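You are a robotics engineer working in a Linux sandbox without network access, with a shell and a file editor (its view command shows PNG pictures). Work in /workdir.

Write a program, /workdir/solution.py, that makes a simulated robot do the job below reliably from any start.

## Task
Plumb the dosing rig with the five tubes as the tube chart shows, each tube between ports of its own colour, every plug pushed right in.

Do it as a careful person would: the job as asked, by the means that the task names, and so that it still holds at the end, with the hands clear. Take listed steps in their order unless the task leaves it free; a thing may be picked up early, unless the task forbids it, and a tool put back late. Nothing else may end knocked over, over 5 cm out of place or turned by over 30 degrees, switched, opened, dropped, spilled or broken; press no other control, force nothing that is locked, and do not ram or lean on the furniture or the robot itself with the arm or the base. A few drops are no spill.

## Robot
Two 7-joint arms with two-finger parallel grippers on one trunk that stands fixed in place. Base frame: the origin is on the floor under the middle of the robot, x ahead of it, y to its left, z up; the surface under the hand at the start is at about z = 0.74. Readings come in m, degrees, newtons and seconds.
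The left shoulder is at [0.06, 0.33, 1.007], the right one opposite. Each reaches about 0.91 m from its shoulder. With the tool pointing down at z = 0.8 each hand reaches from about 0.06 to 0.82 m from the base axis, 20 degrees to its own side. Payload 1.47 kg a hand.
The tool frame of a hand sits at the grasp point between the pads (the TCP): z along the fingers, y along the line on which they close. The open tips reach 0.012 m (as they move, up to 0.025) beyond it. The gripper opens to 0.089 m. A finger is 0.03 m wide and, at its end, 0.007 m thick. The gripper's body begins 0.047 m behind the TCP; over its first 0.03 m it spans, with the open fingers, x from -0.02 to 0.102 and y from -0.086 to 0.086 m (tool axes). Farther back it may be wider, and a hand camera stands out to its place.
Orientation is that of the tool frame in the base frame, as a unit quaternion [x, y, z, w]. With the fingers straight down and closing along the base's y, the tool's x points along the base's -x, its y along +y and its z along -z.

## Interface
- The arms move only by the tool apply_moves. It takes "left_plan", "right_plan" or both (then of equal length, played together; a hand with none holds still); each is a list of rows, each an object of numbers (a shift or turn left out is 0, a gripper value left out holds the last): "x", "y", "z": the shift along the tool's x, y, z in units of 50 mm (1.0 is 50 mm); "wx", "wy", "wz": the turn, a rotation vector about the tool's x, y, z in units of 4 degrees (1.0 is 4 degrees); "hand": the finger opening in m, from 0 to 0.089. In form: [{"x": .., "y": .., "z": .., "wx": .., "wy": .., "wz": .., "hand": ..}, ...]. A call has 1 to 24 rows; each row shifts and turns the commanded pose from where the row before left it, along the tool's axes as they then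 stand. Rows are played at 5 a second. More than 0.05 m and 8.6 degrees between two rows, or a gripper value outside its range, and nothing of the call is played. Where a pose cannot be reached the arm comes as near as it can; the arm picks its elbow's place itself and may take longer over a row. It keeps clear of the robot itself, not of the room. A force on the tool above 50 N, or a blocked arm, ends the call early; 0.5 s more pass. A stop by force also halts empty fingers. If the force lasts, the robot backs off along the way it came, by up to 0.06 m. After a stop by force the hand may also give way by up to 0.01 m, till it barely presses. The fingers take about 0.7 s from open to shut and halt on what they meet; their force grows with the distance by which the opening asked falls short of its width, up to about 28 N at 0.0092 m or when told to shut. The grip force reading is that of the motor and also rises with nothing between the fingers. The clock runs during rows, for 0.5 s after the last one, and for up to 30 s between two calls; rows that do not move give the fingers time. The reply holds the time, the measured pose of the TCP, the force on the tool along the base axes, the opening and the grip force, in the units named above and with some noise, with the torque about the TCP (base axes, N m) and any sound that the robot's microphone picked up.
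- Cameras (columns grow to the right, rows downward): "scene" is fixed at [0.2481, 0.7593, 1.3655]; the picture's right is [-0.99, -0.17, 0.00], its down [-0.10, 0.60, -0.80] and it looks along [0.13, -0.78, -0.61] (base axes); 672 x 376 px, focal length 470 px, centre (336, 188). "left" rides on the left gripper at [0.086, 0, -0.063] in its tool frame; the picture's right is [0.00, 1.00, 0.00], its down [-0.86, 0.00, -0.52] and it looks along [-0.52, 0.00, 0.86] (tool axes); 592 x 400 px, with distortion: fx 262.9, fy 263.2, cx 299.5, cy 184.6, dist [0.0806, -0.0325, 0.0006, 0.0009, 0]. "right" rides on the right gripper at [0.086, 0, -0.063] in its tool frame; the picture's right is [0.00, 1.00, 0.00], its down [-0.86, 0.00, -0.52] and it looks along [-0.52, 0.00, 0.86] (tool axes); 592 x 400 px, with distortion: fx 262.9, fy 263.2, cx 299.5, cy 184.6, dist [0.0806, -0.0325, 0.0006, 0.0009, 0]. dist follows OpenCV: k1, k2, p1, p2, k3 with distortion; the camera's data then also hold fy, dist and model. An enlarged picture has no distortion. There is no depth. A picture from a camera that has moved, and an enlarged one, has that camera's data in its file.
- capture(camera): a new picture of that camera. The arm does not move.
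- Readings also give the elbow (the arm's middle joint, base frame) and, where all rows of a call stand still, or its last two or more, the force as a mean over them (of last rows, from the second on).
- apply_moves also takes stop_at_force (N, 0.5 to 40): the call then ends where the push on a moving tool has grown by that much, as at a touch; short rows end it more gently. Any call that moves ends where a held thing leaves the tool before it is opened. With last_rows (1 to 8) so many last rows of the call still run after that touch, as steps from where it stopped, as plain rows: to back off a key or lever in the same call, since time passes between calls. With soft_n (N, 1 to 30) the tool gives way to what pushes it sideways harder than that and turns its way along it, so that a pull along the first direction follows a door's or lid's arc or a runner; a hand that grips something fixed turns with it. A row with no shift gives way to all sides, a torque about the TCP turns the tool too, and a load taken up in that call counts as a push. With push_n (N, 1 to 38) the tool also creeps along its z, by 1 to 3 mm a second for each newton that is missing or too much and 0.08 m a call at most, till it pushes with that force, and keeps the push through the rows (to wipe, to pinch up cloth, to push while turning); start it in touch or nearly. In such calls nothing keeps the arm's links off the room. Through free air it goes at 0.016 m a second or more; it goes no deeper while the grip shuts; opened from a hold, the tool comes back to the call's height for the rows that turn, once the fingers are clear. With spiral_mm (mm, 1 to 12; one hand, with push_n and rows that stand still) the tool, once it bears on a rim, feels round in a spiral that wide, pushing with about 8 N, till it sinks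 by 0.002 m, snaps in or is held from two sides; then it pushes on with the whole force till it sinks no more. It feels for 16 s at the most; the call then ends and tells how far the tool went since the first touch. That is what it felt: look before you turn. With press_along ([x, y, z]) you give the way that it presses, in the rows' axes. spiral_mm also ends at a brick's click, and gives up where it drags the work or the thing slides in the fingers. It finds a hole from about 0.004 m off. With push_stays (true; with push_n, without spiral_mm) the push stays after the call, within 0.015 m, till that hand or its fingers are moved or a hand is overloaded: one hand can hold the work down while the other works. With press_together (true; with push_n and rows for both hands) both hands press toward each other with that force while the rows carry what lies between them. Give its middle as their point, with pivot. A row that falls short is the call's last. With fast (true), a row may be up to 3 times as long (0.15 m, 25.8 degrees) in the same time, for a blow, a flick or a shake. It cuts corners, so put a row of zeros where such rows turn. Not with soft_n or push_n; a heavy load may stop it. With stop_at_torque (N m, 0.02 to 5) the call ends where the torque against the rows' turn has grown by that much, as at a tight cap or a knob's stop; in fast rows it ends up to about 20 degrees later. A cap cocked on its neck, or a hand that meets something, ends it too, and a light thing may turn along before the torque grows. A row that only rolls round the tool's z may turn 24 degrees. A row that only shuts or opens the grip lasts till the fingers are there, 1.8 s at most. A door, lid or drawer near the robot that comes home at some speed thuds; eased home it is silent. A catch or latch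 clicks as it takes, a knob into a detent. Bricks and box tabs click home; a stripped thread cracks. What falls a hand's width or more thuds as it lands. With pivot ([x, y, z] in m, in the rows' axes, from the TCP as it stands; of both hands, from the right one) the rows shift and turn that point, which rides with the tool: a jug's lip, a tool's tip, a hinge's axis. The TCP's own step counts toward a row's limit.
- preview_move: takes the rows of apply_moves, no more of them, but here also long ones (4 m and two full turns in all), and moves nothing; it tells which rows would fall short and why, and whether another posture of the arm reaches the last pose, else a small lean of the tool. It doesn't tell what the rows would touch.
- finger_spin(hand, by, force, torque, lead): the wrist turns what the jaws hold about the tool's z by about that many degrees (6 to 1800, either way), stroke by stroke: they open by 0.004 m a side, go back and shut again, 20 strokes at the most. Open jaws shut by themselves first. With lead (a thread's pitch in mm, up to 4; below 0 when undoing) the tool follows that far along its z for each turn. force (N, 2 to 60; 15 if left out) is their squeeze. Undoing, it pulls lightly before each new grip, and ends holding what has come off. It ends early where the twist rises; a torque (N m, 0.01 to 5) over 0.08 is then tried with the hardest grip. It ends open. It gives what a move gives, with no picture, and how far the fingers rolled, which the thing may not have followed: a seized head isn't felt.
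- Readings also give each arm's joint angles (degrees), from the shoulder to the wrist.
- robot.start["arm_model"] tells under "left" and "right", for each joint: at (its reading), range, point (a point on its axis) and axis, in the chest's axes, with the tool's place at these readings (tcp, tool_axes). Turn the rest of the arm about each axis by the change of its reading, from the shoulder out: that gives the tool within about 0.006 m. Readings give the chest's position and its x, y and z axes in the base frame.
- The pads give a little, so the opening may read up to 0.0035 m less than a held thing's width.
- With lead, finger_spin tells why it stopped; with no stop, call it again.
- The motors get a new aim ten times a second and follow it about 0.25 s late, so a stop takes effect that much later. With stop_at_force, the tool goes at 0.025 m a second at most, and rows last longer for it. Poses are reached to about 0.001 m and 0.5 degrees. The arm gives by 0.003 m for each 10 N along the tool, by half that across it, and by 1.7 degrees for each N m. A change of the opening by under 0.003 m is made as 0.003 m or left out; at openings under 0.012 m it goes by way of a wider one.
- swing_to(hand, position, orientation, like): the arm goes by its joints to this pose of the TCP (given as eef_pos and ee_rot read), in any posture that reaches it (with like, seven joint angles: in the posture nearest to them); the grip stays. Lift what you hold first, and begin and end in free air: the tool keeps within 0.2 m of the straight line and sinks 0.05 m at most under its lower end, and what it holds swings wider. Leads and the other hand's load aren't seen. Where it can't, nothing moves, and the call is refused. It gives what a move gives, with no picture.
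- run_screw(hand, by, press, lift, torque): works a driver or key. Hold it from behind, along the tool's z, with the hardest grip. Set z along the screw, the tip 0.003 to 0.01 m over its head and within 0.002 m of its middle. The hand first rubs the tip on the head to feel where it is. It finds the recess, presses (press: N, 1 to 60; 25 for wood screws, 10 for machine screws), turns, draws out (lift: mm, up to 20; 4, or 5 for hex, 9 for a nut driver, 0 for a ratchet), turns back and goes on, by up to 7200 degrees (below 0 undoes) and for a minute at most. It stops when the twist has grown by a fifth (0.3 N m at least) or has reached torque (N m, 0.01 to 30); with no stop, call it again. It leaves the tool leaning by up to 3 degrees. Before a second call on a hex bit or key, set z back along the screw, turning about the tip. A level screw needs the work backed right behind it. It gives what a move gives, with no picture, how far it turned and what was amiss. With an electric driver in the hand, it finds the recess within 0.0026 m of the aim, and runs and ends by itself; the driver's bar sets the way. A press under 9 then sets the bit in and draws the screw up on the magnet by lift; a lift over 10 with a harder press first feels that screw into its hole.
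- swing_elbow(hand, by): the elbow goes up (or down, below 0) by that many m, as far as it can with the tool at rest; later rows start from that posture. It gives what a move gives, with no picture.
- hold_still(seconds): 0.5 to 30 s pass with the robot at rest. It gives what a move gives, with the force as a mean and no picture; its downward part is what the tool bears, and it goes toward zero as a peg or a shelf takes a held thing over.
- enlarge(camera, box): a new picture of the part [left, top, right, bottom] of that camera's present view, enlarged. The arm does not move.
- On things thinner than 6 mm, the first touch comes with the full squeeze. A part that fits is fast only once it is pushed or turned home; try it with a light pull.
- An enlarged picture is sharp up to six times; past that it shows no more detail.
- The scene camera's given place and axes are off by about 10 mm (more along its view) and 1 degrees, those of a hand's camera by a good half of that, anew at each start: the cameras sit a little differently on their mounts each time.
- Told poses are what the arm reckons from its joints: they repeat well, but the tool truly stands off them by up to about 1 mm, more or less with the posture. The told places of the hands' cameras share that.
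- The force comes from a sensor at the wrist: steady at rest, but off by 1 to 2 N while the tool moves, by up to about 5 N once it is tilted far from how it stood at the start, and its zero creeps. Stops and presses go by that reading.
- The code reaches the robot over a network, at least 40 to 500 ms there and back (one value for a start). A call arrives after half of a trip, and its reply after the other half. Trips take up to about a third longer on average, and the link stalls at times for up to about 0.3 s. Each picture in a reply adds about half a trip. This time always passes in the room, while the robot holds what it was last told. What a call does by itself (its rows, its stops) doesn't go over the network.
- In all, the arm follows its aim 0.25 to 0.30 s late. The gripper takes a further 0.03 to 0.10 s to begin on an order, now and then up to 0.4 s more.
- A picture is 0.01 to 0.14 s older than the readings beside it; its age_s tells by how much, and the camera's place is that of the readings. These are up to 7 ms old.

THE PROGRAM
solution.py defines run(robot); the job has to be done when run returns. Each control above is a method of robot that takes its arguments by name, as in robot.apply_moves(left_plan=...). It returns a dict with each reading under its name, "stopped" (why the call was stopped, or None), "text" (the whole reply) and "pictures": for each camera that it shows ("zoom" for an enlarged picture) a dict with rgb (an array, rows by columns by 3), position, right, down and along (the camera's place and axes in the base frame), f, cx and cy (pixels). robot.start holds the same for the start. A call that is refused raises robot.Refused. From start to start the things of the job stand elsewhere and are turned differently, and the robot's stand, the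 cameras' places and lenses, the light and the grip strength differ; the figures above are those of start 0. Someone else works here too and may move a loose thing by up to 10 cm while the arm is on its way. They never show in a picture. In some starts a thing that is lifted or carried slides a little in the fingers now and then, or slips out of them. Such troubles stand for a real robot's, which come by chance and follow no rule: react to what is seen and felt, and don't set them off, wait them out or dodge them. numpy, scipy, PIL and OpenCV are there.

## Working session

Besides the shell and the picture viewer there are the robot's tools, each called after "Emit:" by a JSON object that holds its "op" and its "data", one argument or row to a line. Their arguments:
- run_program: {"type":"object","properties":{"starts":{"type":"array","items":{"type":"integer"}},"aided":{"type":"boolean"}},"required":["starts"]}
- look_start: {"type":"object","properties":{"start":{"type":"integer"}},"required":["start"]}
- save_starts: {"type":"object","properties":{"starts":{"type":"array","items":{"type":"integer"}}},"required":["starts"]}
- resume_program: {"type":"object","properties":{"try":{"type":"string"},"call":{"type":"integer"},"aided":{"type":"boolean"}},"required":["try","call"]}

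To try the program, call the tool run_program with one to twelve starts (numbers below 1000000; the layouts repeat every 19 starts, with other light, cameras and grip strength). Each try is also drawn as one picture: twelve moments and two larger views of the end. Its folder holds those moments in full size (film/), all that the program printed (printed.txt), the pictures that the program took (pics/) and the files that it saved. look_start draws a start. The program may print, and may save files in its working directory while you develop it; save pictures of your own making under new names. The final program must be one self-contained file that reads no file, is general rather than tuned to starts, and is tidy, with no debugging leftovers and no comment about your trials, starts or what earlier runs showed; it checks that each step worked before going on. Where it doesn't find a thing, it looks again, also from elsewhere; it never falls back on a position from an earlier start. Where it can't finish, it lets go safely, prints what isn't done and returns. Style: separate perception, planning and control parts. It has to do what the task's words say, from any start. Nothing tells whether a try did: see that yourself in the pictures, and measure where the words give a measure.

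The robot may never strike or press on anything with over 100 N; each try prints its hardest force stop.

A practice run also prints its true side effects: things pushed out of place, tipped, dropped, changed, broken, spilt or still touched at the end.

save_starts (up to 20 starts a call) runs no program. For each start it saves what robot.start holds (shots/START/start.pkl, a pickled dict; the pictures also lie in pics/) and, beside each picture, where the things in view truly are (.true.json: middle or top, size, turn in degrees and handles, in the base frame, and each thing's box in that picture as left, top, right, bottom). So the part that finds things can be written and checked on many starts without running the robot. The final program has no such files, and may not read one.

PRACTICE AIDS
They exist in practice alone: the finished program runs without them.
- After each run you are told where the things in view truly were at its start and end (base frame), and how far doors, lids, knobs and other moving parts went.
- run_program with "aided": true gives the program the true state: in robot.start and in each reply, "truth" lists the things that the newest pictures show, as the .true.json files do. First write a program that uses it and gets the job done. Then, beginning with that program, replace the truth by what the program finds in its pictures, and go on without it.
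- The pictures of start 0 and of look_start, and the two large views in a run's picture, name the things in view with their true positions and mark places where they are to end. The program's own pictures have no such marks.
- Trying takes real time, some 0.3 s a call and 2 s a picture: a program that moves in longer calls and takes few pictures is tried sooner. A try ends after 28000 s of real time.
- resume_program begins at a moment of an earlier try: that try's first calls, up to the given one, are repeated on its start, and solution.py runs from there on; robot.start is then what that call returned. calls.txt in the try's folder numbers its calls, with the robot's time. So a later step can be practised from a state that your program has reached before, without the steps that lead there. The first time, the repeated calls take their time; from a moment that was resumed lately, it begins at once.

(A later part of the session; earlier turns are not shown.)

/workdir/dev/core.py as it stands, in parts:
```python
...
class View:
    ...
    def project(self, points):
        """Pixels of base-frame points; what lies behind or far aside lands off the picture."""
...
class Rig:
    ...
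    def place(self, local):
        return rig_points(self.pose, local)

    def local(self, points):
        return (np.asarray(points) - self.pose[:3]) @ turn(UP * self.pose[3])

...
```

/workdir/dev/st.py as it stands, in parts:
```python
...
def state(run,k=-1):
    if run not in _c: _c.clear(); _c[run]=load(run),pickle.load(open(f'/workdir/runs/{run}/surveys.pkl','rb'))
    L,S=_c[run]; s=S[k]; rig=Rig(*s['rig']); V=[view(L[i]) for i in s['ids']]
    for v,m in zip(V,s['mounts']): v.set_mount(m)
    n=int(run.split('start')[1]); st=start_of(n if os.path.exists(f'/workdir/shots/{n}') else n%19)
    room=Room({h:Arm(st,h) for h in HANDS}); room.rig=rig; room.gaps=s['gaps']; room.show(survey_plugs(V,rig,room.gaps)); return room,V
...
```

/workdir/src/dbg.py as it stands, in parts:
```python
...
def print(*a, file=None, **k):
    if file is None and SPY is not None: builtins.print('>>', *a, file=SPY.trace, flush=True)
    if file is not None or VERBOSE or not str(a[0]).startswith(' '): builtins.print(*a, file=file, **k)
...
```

View /workdir/dev/v.png

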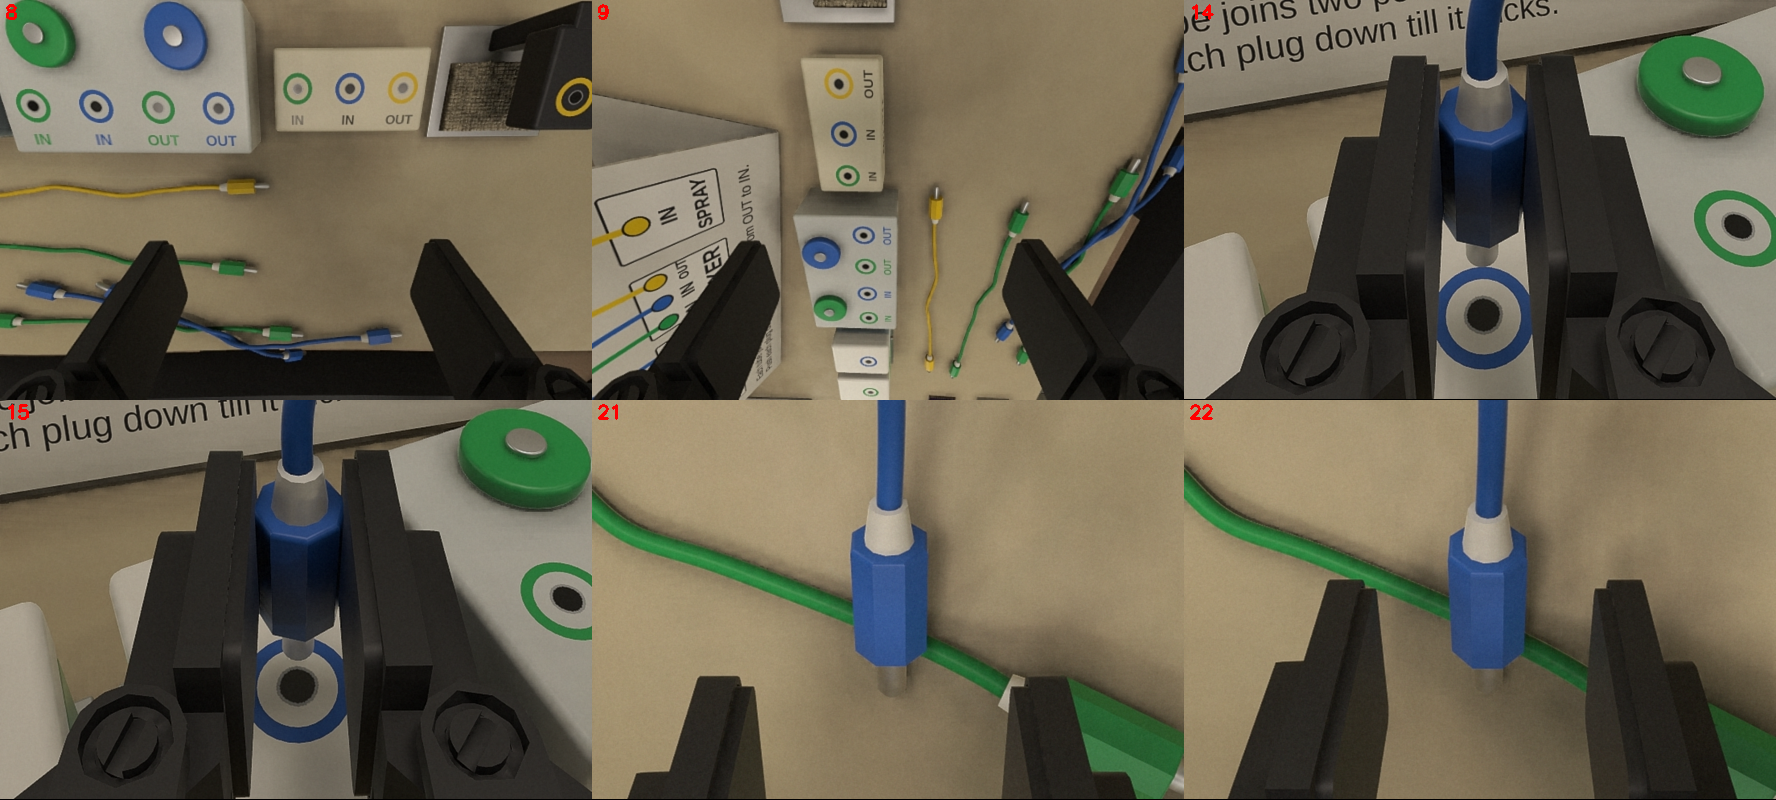

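```bash
cd /workdir/dev; python3 - <<'E'
from st import *
ims=[]
for run in ('023_start14','023_start1','023_start9'):
    room,V=state(run,0); row=[]
    for v in (V[0],V[3]):
        u=v.project(room.rig.place((-0.2,-0.0,0))); x0=int(np.clip(u[0]-150,0,292)); y0=int(np.clip(u[1]-65,0,270))
        row.append(cv2.resize(v.rgb[y0:y0+130,x0:x0+300,::-1],None,fx=3,fy=3,interpolation=cv2.INTER_CUBIC))
    ims.append(np.hstack(row))
    for p in room.plugs:
        if p.colour=='blue': print(run,room.rig.local(p.centre).round(3),((p.tube[::3,2]-0.74)*1e3).round().astype(int),np.flatnonzero(p.covered))
cv2.imwrite('v.png',np.vstack(ims))
E
sed -n 38,75p ../runs/023_start14/trace.txt | cut -c1-140 | grep -v "fit\|enlarge"
```

```text
023_start14 [-0.263 -0.216  0.008] [ 7  6  8  9 11 12 12 12 12 14 13 13 12 11 10] []
023_start14 [-0.192  0.152  0.008] [ 7  7  7  7  6  6  7  9 11 13 12 10  7  2 -2] []
023_start14 [-0.2    0.074  0.009] [ 9 11 11 12 13 13 13 12 12 12 12 10  9  7  6] []
023_start14 [-0.322 -0.117 -0.013] [-5 -1  4  8 11 12 12 10  8  6  6  6  7  7  6] []
023_start1 [-0.106  0.008  0.009] [7 6 6 5 2 2 3 3 2 2 3 4 5 5 4 5] []
023_start1 [-0.07  -0.204  0.008] [7 6 5 4 5 6 6 6 7 6 2 2 2 3 5 8] [32 33 36 37]
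023_start1 [-0.212  0.07   0.008] [8 5 3 2 2 2 6 7 6 6 6 5 4 5 6 7] [ 8  9 12 13]
023_start1 [-0.178 -0.291  0.008] [5 4 5 5 4 3 2 2 3 3 2 2 5 6 6 7] []
023_start9 [-0.176 -0.027  0.012] [9 7 2 3 2 2 3 2 2 3 2 2 3 2 3 7] [12 13]
023_start9 [-0.127  0.014  0.008] [7 5 5 3 2 2 2 3 4 3 3 2 2 2 3 6] []
023_start9 [-0.182 -0.322  0.009] [7 3 2 3 2 2 3 2 2 3 2 2 3 2 7 9] [32 33]
023_start9 [-0.133 -0.295  0.007] [6 3 2 2 2 3 3 4 3 2 2 2 3 5 5 7] []
      yell [-0.076 -0.065  0.009] [ 0.03 -1.    0.05] m0.65 err [ 1. -0. -2.] port None -> 9 0.54
      yell [-0.088  0.243  0.008] [-0.03  1.    0.01] m0.62 err [ 2. -0. -1.] port None -> 8 0.54
TRANSFER r b [-0.19  0.15  0.01] dip -2 -> 1 cost 2.3 grip 0.3 sl 84 az 24
28 apply r t 57.0 w63+6.6 [0.3884, -0.217, 1.0198] q [34, -14, -23, 121, 10, 87, -150] F [1.1, 0.1, -0.4] o 0.0335  
29 swing r t 63.8 w70+6.2 [0.3301, 0.13, 0.8229] q [85, 21, -26, 121, 21, 33, 150] F [-0.1, -0.3, 0.1] o 0.0335  
30 apply r t 64.6 w76+1.2 [0.3298, 0.1298, 0.8228] q [85, 20, -26, 121, 21, 33, 149] F [0.1, -0.4, 0.1] o 0.0335  
32 apply r t 66.1 w78+1.2 [0.3329, 0.1382, 0.791] q [83, 27, -25, 116, 22, 35, 150] F [0.2, 0.0, -0.1] o 0.0335  
34 apply r t 67.2 w80+0.8 [0.3326, 0.1397, 0.7841] q [83, 28, -24, 116, 22, 35, 150] F [0.2, -0.1, 0.1] o 0.0335  
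35 apply r t 69.6 w81+1.5 [0.3339, 0.1397, 0.7658] q [82, 31, -23, 115, 24, 33, 148] F [-0.1, 0.0, 0.5] o 0.0335 {'stop_at_force': 3} ["stop
36 apply r t 70.4 w83+0.8 [0.3341, 0.1397, 0.7669] q [82, 31, -23, 115, 24, 33, 148] F [0.1, -0.1, 0.1] o 0.0335  
37 apply r t 71.5 w83+1.1 [0.3341, 0.1408, 0.7667] q [82, 31, -23, 115, 24, 33, 149] F [0.3, -0.3, 0.2] o 0.0149  
38 apply r t 72.8 w85+2.2 [0.3335, 0.1403, 0.7918] q [83, 28, -25, 115, 21, 36, 150] F [0.2, 0.0, -0.1] o 0.0149  
39 swing r t 74.7 w87+6.0 [0.3634, 0.0847, 0.9815] q [32, 2, 20, 115, 3, 55, 156] F [0.2, -0.2, -0.2] o 0.0149  
40 swing r t 76.7 w93+5.0 [0.3763, -0.0539, 1.081] q [15, -18, 21, 117, 10, 74, 147] F [0.2, 0.0, -0.3] o 0.0149  ['heard: thud, thud']
41 swing r t 79.0 w98+5.5 [0.4107, -0.0341, 1.0616] q [43, -9, -3, 112, 2, 71, 160] F [0.2, -0.2, -0.3] o 0.0149  
42 swing r t 80.9 w103+4.4 [0.4438, 0.0762, 0.9692] q [99, 17, -52, 106, -2, 54, 171] F [-0.3, -0.1, -0.2] o 0.0149  
43 swing r t 82.2 w108+3.9 [0.4575, 0.1043, 0.946] q [89, 38, -42, 82, -9, 75, 170] F [-0.5, 0.1, -0.2] o 0.0149  
44 swing r t 83.6 w111+2.5 [0.471, 0.1265, 0.9206] q [76, 55, -21, 57, -31, 94, 167] F [-0.1, -0.2, -0.8] o 0.0149  
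45 swing r t 85.0 w114+2.6 [0.4839, 0.1403, 0.8991] q [72, 66, -7, 47, -55, 103, 155] F [0.2, -0.8, -1.1] o 0.0149  
46 swing r t 86.2 w117+3.2 [0.4965, 0.1441, 0.8808] q [69, 63, 2, 62, -75, 100, 146] F [0.5, -1.1, -1.3] o 0.0149  
47 swing r t 87.5 w120+4.0 [0.5093, 0.1392, 0.8689] q [66, 53, 3, 83, -86, 88, 136] F [0.4, -1.6, -1.3] o 0.0149  
     ring [ 0.7 -0.3  0. ]
49 apply r t 88.9 w125+3.1 [0.5112, 0.1382, 0.8528] q [67, 56, 2, 82, -87, 89, 138] F [0.7, -1.7, -1.4] o 0.0149  
     ring [0.1 0.1 0. ]
51 apply r t 90.1 w129+2.0 [0.5114, 0.1384, 0.8463] q [67, 57, 2, 81, -87, 89, 138] F [0.5, -1.8, -1.3] o 0.0149  
52 hold_ r t 91.3 w131+1.8 [0.5114, 0.1381, 0.8461] q [67, 57, 2, 81, -87, 89, 138] F [0.7, -1.8, -1.2] M [-0.04, -0.15, 0.21] o 0.0149  
53 apply r t 93.6 w133+4.0 [0.5116, 0.1379, 0.8356] q [67, 58, 2, 81, -87, 89, 139] F [0.9, -1.8, -0.6] o 0.0149 {'stop_at_force': 2.5} ["st
54 apply r t 99.2 w137+8.5 [0.5105, 0.1378, 0.8292] q [68, 60, 1, 81, -88, 89, 141] F [0.4, -1.7, -0.2] o 0.0149 {'push_n': 10, 'spiral_mm':
```

View /workdir/dev/v.png

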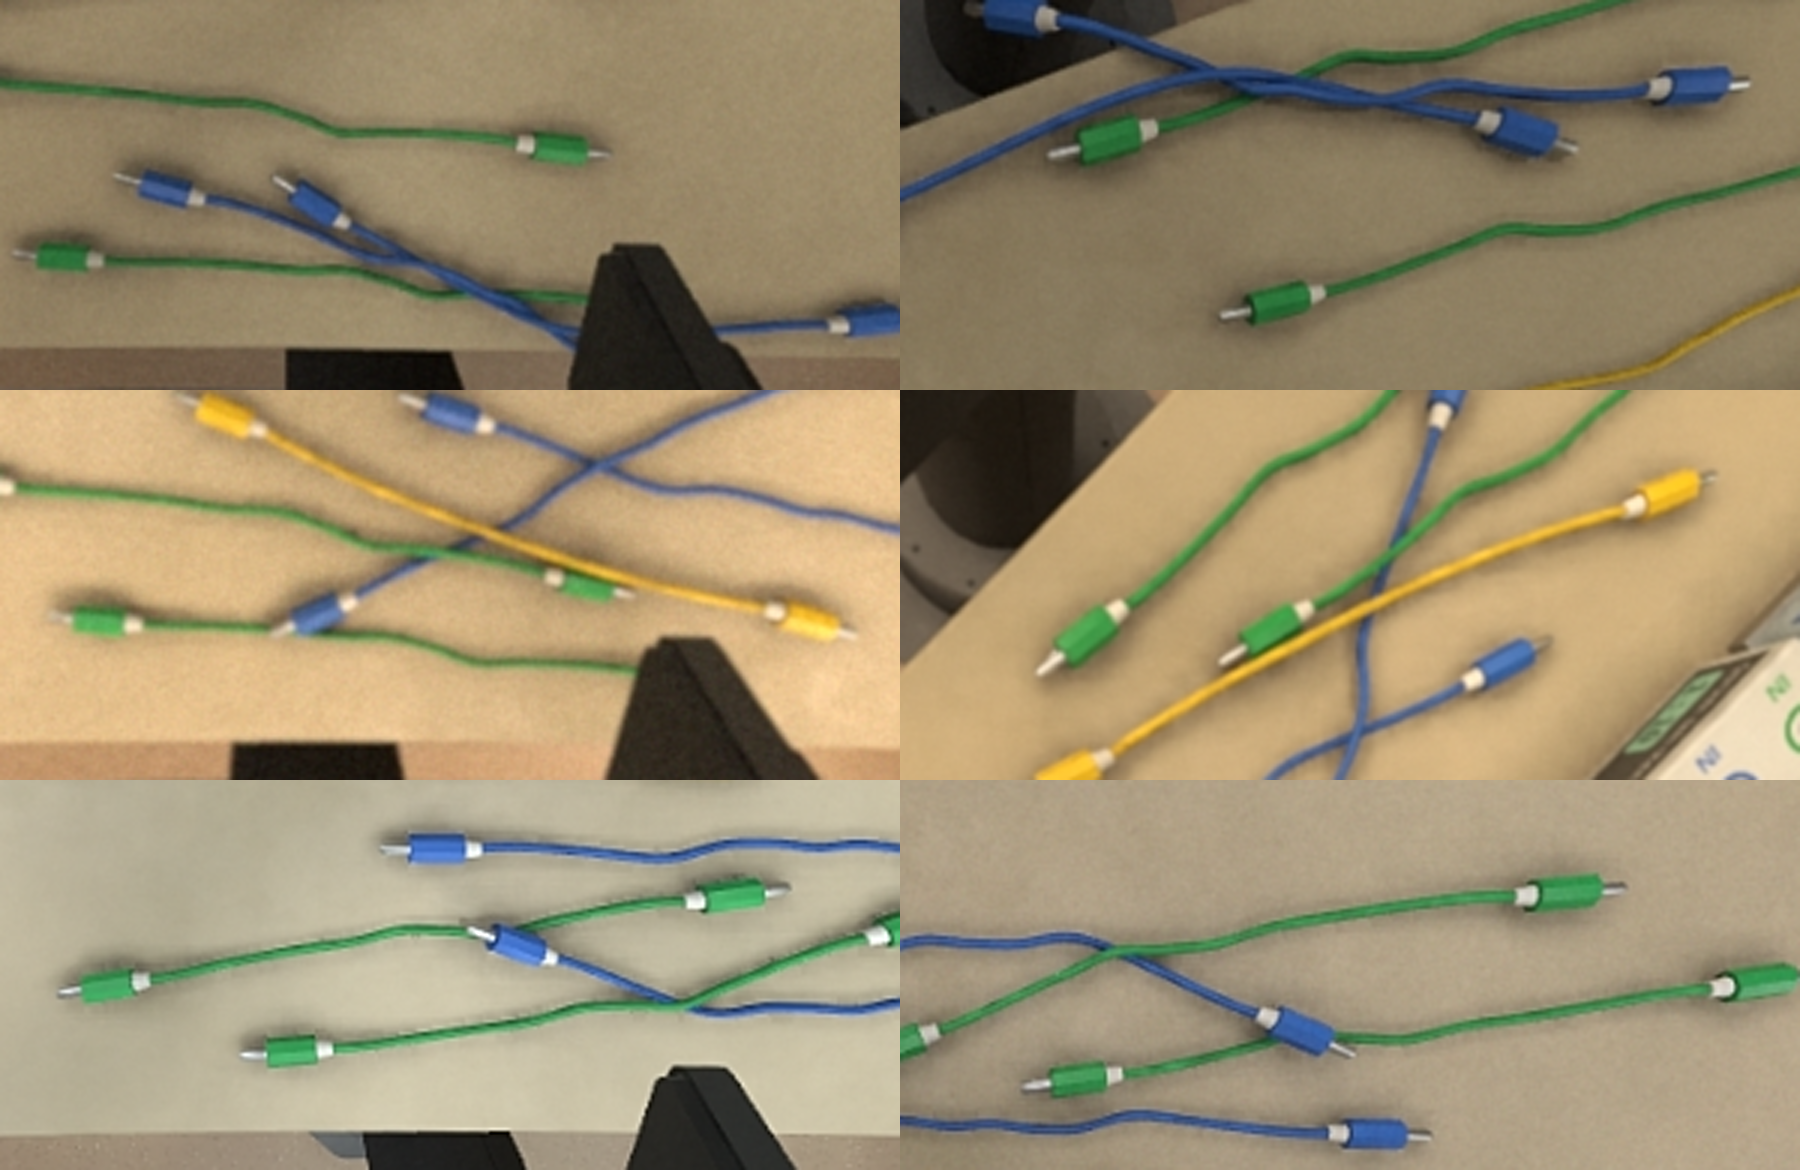

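```bash
cd /workdir && ls && wc -l src/*.py && cat build.sh && cat src/p0.py src/p2.py
```

```text
__pycache__
build.sh
dev
old
pics
runs
shots
solution.py
src
start0
   57 src/dbg.py
  142 src/p0.py
  194 src/p1.py
   74 src/p1b.py
  313 src/p1c.py
  208 src/p2.py
  363 src/p2b.py
  151 src/p3.py
  183 src/p3b.py
  121 src/p4.py
 1806 total
#!/bin/bash
cd /workdir
cat src/p0.py src/p1*.py src/p2*.py src/p3*.py src/p4.py > dev/core.py
if [ "$1" = final ]; then cp dev/core.py solution.py; else cat dev/core.py $1 src/dbg.py > solution.py; fi
python3 -m py_compile solution.py && wc -l solution.py
"""Plumb the dosing rig: plug five tubes into the ports that the tube chart pairs.

The program repeats one cycle until every port is filled: survey the bench with the hand
cameras, choose a loose plug and its port, grip the plug across its body, stand it upright,
aim it by sight, push it home and check that it holds.

Parts: description of the equipment, perception, planning, control, and the job itself.
Lengths are in metres and angles in radians unless a name says otherwise.
"""
import itertools
from dataclasses import dataclass, field

import cv2
import numpy as np
from scipy.linalg import block_diag
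from scipy.ndimage import map_coordinates
from scipy.optimize import least_squares
from scipy.spatial.distance import cdist
from scipy.spatial.transform import Rotation

# ======================================================================================
# The equipment
# ======================================================================================

TABLE_Z = 0.74
BENCH_COLOUR = np.array([1.13, 1.0, 0.77])              # red, green and blue under neutral light
UP = np.array([0.0, 0.0, 1.0])
HANDS = ("left", "right")
SIDE = {"left": 1.0, "right": -1.0}
COLOURS = ("green", "blue", "yellow")

# The rig's own frame: origin on the bench under the middle of the pump's ports, x to the
# rig's back, y along the row toward the cleaner.
PORTS = (
    ("cleaner OUT", "green", (0.002, 0.210, 0.066)),
    ("water OUT", "blue", (0.002, 0.135, 0.066)),
    ("pump IN green", "green", (0.0, 0.063, 0.056)),
    ("pump IN blue", "blue", (0.0, 0.021, 0.056)),
    ("pump OUT green", "green", (0.0, -0.021, 0.056)),
    ("pump OUT blue", "blue", (0.0, -0.063, 0.056)),
    ("mixer IN green", "green", (0.014, -0.120, 0.040)),
    ("mixer IN blue", "blue", (0.014, -0.160, 0.040)),
    ("mixer OUT", "yellow", (0.014, -0.200, 0.040)),
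    ("spray IN", "yellow", (0.006, -0.290, 0.080)),
)
PORT_NAME = [p[0] for p in PORTS]
PORT_COLOUR = [p[1] for p in PORTS]
PORT_PLACE = np.array([p[2] for p in PORTS])
CHART = ((0, 2), (1, 3), (4, 6), (5, 7), (8, 9))       # the tube chart, from OUT to IN
MATE = {a: b for pair in CHART for a, b in (pair, pair[::-1])}
RING_RADIUS = 0.0096                                    # middle of a port's coloured ring
RING_EDGE = 0.0108                                      # its outer edge

# Solid parts of the bench in the rig's frame, as (low corner, high corner).
RIG_BOXES = np.array([
    ((-0.028, 0.174, 0.0), (0.048, 0.246, 0.066)),      # cleaner
    ((-0.028, 0.103, 0.0), (0.048, 0.167, 0.066)),      # water
    ((-0.036, 0.100, 0.0), (0.052, 0.250, 0.006)),      # their trays
    ((-0.032, -0.086, 0.0), (0.068, 0.086, 0.056)),     # pump
    ((0.023, -0.062, 0.0), (0.062, 0.062, 0.066)),      # its knobs
    ((-0.018, -0.219, 0.0), (0.044, -0.101, 0.040)),    # mixer
    ((-0.012, -0.308, 0.0), (0.062, -0.272, 0.080)),    # spray head and post
    ((-0.024, -0.334, 0.0), (0.056, -0.246, 0.012)),    # spray tray
    ((0.090, -1.0, 0.0), (0.9, 1.0, 0.10)),             # the charts, leaning back
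    ((0.130, -1.0, 0.0), (0.9, 1.0, 0.20)),
    ((0.170, -1.0, 0.0), (0.9, 1.0, 0.32)),
    ((-0.28, 0.355, 0.0), (0.2, 1.0, 0.025)),           # other work at both sides
    ((-0.07, 0.38, 0.0), (0.2, 1.0, 0.10)),
    ((-0.28, 0.52, 0.0), (0.2, 1.0, 0.10)),
    ((-0.28, -1.0, 0.0), (0.2, -0.46, 0.04)),
    ((-0.28, -1.0, 0.0), (0.2, -0.59, 0.10)),
])
BENCH_EDGE = -0.275                                     # x of the bench's front edge

# A plug, measured along its axis from the middle of its body toward the spigot.
BODY_HALF = 0.013
BODY_RADIUS = 0.0075
COLLAR_END = -0.021
COLLAR_RADIUS = (0.0046, 0.0032)                        # at the body, at the tube
SPIGOT_END = 0.027
SPIGOT_RADIUS = 0.00275
TUBE_RADIUS = 0.0022
TUBE_LENGTH = 0.27

# A hand, in its tool frame.
CAMERA_PLACE = np.array([0.086, 0.0, -0.063])
CAMERA_AXES = Rotation.from_matrix(
    np.array([[0.0, 1.0, 0.0], [-0.857, 0.0, -0.515], [-0.515, 0.0, 0.857]]).T).as_matrix()
FINGER_TIP = 0.0255                                     # reach of nearly shut fingers past the TCP
FINGER_HALF = 0.015
WIDE_OPEN = 0.089


def finger_outline(opening):
    """Points on the skin of the two fingers, from the tips backward."""
    tip = FINGER_TIP - 0.0135 * (opening / WIDE_OPEN) ** 3
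    sections = ((0.0, 0.007), (0.008, 0.007), (0.016, 0.007), (0.017, 0.013), (0.028, 0.014),
                (0.040, 0.016), (0.050, 0.022), (0.060, 0.033))
    return np.array([(x, side * (opening / 2 + y), tip - back)
                     for (back, thick), side in itertools.product(sections, (-1, 1))
                     for x, y in itertools.product(np.linspace(-FINGER_HALF, FINGER_HALF, 5), (0.0, thick))])


def body_outline(opening):
    """Points on the skin of the gripper's body and its camera."""
    knuckle = 0.064 + 0.022 * opening / WIDE_OPEN
    sections = ((-0.047, 0.017, knuckle - 0.010), (-0.060, 0.019, knuckle), (-0.078, 0.024, 0.060),
                (-0.100, 0.033, 0.052), (-0.125, 0.038, 0.044), (-0.150, 0.040, 0.040))
    points = [(sx * x, sy * y, z) for z, x, y in sections for sx in (-1, 0, 1) for sy in np.linspace(-1, 1, 9)]
    points += itertools.product((-0.056,), (-0.017, 0.0, 0.017), (-0.080, -0.099, -0.118))
    points += itertools.product((0.078, 0.096, 0.115), (-0.022, 0.0, 0.022), (-0.052, -0.072, -0.092))
    return np.array(points + [(0.04, 0.0, -0.11), (0.06, 0.0, -0.095)])


def hand_outline(opening):
    return np.vstack([finger_outline(opening), body_outline(opening)])


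def unit(v):
    v = np.asarray(v, float)
    return v / np.maximum(np.linalg.norm(v, axis=-1, keepdims=True), 1e-12)


def turn(vector):
    """Rotation matrix (or a stack of them) of a rotation vector."""
    return Rotation.from_rotvec(vector).as_matrix()


def turn_of(matrix):
    """Rotation vector (or a stack of them) of a rotation matrix."""
    return Rotation.from_matrix(matrix).as_rotvec()


def across(axis):
    """Two unit vectors square to an axis and to each other."""
    first = unit(np.cross(axis, np.eye(3)[np.argmin(np.abs(axis))]))
    return first, np.cross(axis, first)


def angle_between(a, b):
    return float(np.arccos(np.clip(np.dot(unit(a), unit(b)), -1.0, 1.0)))


# ======================================================================================
# Planning
# ======================================================================================

ARMS_APART = 0.205                                      # the robot keeps its arms' lines this far apart
PARKED = np.radians([-90, -5, 0, 110, 0, 105, 0])
MAST = np.array([[-0.085, 0.0, 0.74], [-0.085, 0.0, 1.9]])


def camera_pose(eye, target, picture_down):
    """Tool pose that puts the hand's camera at `eye`, looking at `target`."""
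    along = unit(np.asarray(target) - eye)
    right = unit(np.cross(picture_down, along))
    axes = np.array([right, np.cross(along, right), along]).T @ CAMERA_AXES.T
    return eye - axes @ CAMERA_PLACE, axes


class Arm:
    """Kinematics of one arm. Joint vectors come in stacks of shape (n, 7)."""

    BALL_RADII = np.array([0.07, 0.07, 0.065, 0.065, 0.07, 0.06, 0.06, 0.07, 0.075, 0.07,
                           0.05, 0.047, 0.062, 0.068, 0.04, 0.035])
    FIRST_WRIST_BALL = 9

    def __init__(self, start, hand):
        model = start["arm_model"][hand]
        chest, origin = np.array(start["chest axes"]).T, np.array(start["chest position"])
        self.zero = np.radians(model["at"])
        self.limits = np.radians(model["range"])
        self.points = np.array(model["point"]) @ chest.T + origin
        self.axes = unit(np.array(model["axis"]) @ chest.T)
        self.tcp = chest @ model["tcp"] + origin
        self.tool = Rotation.from_matrix(chest @ np.array(model["tool_axes"]).T).as_matrix()
        self.cross = np.cross(np.eye(3), self.axes[:, None])
        self.easy = self.limits + np.radians([[30, -30]])
        self.easy[:4] = np.radians([(-90, 90), (-42, 70), (-70, 70), (55, 150)])

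    def frames(self, q):
        """TCP, tool axes, and each joint's point and axis."""
        rotation, shift = np.tile(np.eye(3), (len(q), 1, 1)), np.zeros((len(q), 3))
        points, axes = [], []
        for point, axis, cross, angle in zip(self.points, self.axes, self.cross, (q - self.zero).T):
            points.append(rotation @ point + shift)
            axes.append(rotation @ axis)
            angle = angle[:, None, None]
            rotation = rotation @ (np.eye(3) + np.sin(angle) * cross + (1 - np.cos(angle)) * (cross @ cross))
            shift = points[-1] - rotation @ point
        return rotation @ self.tcp + shift, rotation @ self.tool, np.stack(points, 1), np.stack(axes, 1)

    def strain(self, q):
        """How awkward postures are, and the gradient of that."""
        over = (q - np.clip(q, self.easy[:, 0], self.easy[:, 1])) / 0.35
        pull = np.array([0.05, 0.03, 0.3, 0.0, 0.02, 0.0, 0.0])
        straight = 0.7 * np.exp(-(q[:, 5] / 0.35) ** 2)
        gradient = 2 * over / 0.35 + 2 * pull * q
        gradient[:, 5] -= 2 * straight * q[:, 5] / 0.35 ** 2
        return (over ** 2 + pull * q ** 2).sum(1) + straight, gradient

    def solve(self, position, axes, seed, steps=12, ease=0.0):
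        """Postures near the seeds that reach tool poses; `ease` lets the elbow seek comfort."""
        q = np.array(seed, float)
        for step in range(steps + 1):
            tcp, tool, points, joints = self.frames(q)
            error = np.c_[position - tcp, 0.25 * turn_of(axes @ tool.transpose(0, 2, 1))]
            if step == steps:
                break
            jacobian = np.concatenate([np.cross(joints, tcp[:, None] - points), 0.25 * joints], 2)
            inverse = jacobian @ np.linalg.inv(jacobian.transpose(0, 2, 1) @ jacobian + 5e-5 * np.eye(6))
            change = np.einsum("nij,nj->ni", inverse, error)
            if ease and step < steps - 2:
                wish = -ease * self.strain(q)[1]
                wish -= np.einsum("nij,nkj,nk->ni", inverse, jacobian, wish)
                change += wish / np.maximum(np.abs(wish).max(1, keepdims=True) / 0.08, 1.0)
            change /= np.maximum(np.abs(change).max(1, keepdims=True) / 0.4, 1.0)
            q = np.clip(q + change, self.limits[:, 0] + 0.06, self.limits[:, 1] - 0.06)
        return q, np.linalg.norm(error, axis=1) < 0.001

    def bones(self, q):
        """The arm as a line: foot, shoulder, elbow, wrist, flange and TCP."""
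        tcp, _, points, _ = self.frames(q)
        return np.stack([points[:, 0] - 0.27 * UP, *(points[:, k] for k in (0, 3, 4, 6)), tcp], 1)

    def balls(self, q):
        """Centres of the balls that stand for the arm, from the base to the fingers."""
        tcp, tool, points, axes = self.frames(q)
        shoulder, upper, elbow, wrist = points[:, 0], points[:, 2], points[:, 3], points[:, 4]
        forearm = axes[:, 4] * np.sign(np.sum(axes[:, 4] * (wrist - elbow), 1, keepdims=True))
        links = [shoulder - 0.15 * UP, shoulder, 0.65 * shoulder + 0.35 * upper,
                 0.3 * shoulder + 0.7 * upper, elbow]
        links += [wrist - back * forearm for back in (0.30, 0.22, 0.14, 0.07, 0.0)]
        hand = [(0, 0, -0.245), (0, 0, -0.17), (0, 0, -0.105), (0, 0, -0.055), (0, 0, -0.005),
                (0.096, 0, -0.072)]
        return np.stack(links + [tcp + tool @ np.array(p) for p in hand], 1)


def segment_distance(points, ends):
    """Distance of points (..., 3) to each of some segments (n, 2, 3)."""
    start, span = ends[:, 0], ends[:, 1] - ends[:, 0]
    offset = points[..., None, :] - start
    along = np.clip((offset * span).sum(-1) / np.maximum((span * span).sum(-1), 1e-12), 0, 1)
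    return np.linalg.norm(offset - along[..., None] * span, axis=-1)


class Room:
    """What an arm has to keep clear of."""

    def __init__(self, arms):
        self.arms = arms
        self.rig = None
        self.gaps = {}                          # for each filled port, how far its plug stands out
        self.plugs = []
        self.tubes = np.zeros((0, 3))           # points along the tubes

    def show(self, plugs):
        self.plugs = plugs
        self.tubes = np.vstack([np.zeros((0, 3))] + [plug.tube for k, plug in enumerate(plugs)
                                                     if plug.tube is not None and plug.partner not in plugs[:k]])

    def bodies(self, but):
        """The plugs, but for some, as segments."""
        return np.array([MAST] + [plug.at([COLLAR_END + 0.004, SPIGOT_END - 0.006])
                                  for plug in self.plugs if plug not in but])

    def standing(self, but):
        """The plugs in the ports, but for one port, as segments that take in the tube's stiff start."""
        return np.array([MAST] + [plug.at([COLLAR_END - 0.01, BODY_HALF]) for plug in self.plugs
                                  if plug.port not in (None, but)])

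    def solid_distance(self, points):
        """Distance of points to the bench and the rig."""
        if self.rig is None:
            return points[..., 2] - TABLE_Z - 0.11 - 0.2 * (points[..., 0] > 0.64)
        return np.minimum(points[..., 2] - TABLE_Z, self.rig.distance(points))

    def arm_clearance(self, hand, q, other_q):
        """Least gap between the links and the room, the mast, the arm's base or the other arm."""
        arm = self.arms[hand]
        balls, radii, wrist = arm.balls(q), Arm.BALL_RADII, Arm.FIRST_WRIST_BALL
        gaps = [self.solid_distance(balls[:, 4:wrist + 3]) - radii[4:wrist + 3],
                segment_distance(balls[:, 2:], MAST[None])[..., 0] - radii[2:] - 0.04]
        own = np.linalg.norm(balls[:, wrist:, None] - balls[:, None, :4], axis=-1) - radii[wrist:, None] - radii[:4]
        bones = arm.bones(q)
        middles = np.concatenate([bones[:, 2:], (bones[:, 2:-1] + bones[:, 3:]) / 2], 1)
        other = self.arms[other_hand(hand)].bones(other_q[None])[0]
        gaps += [own.reshape(len(q), -1),
                 segment_distance(middles, np.stack([other[:-1], other[1:]], 1)).min(2) - ARMS_APART]
        return np.concatenate(gaps, 1).min(1)

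    def free_clearance(self, hand, q, other_q, opening):
        """Like arm_clearance, with the hand also kept off the bench, the rig and the tubes."""
        arm = self.arms[hand]
        tcp, tool = arm.frames(q)[:2]
        skin = tcp[:, None] + hand_outline(opening)[::5] @ tool.transpose(0, 2, 1)
        gap = np.minimum(self.arm_clearance(hand, q, other_q), self.solid_distance(skin).min(1) - 0.015)
        raised = self.tubes[self.tubes[:, 2] > TABLE_Z + 0.03]
        if len(raised):
            reach = np.linalg.norm(arm.balls(q)[:, -6:, None] - raised, axis=-1).min(2)
            gap = np.minimum(gap, (reach - Arm.BALL_RADII[-6:]).min(1) + 0.01)
        return gap


def other_hand(hand):
    return HANDS[1 - HANDS.index(hand)]


def is_parked(q):
    return np.abs(q - PARKED)[:6].max() < 0.3


SEEDS = np.radians([(j1, 10, j3, 120, j5, 65, j7) for j1, j3 in ((10, 0), (60, 0), (60, -40), (10, 40))
                    for j5 in (0, -100, 100) for j7 in (-140, -50, 50, 140)])


def plan_posture(room, hand, poses, q_now, other_q, opening):
    """The most comfortable free posture for one of some (position, axes, cost), or None."""
    arm, seeds = room.arms[hand], np.vstack([q_now, SEEDS])
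    positions, axes, cost = (np.repeat(np.array(part), len(seeds), axis=0) for part in zip(*poses))
    q, reached = arm.solve(positions, axes, np.tile(seeds, (len(poses), 1)), steps=36, ease=0.3)
    gap = room.free_clearance(hand, q, other_q, opening)
    cost = cost + arm.strain(q)[0] + 0.08 * np.abs(q - q_now).sum(1) + 30 * np.clip(0.03 - gap, 0, None)
    cost[~reached | (gap < 0.0)] = np.inf
    return q[np.argmin(cost)] if np.isfinite(cost.min()) else None


def plan_route(room, hand, q_from, q_to, other_q, opening):
    """Postures to swing through so that the arm stays clear, or None."""
    def gaps(starts, ends, count):
        share = np.linspace(0, 1, count)[:, None, None]
        q = (starts * (1 - share) + ends * share).reshape(-1, 7)
        return room.free_clearance(hand, q, other_q, opening).reshape(count, -1).min(0)

    needed = min(0.01, room.free_clearance(hand, np.array([q_from, q_to]), other_q, opening).min() - 0.003)
    if gaps(q_from, q_to, 24)[0] >= needed:
        return [q_to]
    arm, random = room.arms[hand], np.random.default_rng(0)
    for spread in (0.2, 0.35, 0.5, 0.8):
        share = random.uniform(0.05, 0.95, (60, 1))
        vias = q_from * (1 - share) + q_to * share + random.normal(0, spread, (60, 7))
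        vias[:, 1] -= spread
        vias = np.clip(vias, arm.easy[:, 0] - 0.2, arm.easy[:, 1] + 0.2)
        vias = vias[room.free_clearance(hand, vias, other_q, opening) > 0.02]
        length = np.linalg.norm(vias - q_from, axis=1) + np.linalg.norm(vias - q_to, axis=1)
        for via in vias[np.argsort(length)][:25]:
            if gaps(np.array([q_from, via]), np.array([via, q_to]), 20).min() >= needed:
                return [via, q_to]
    return None
```

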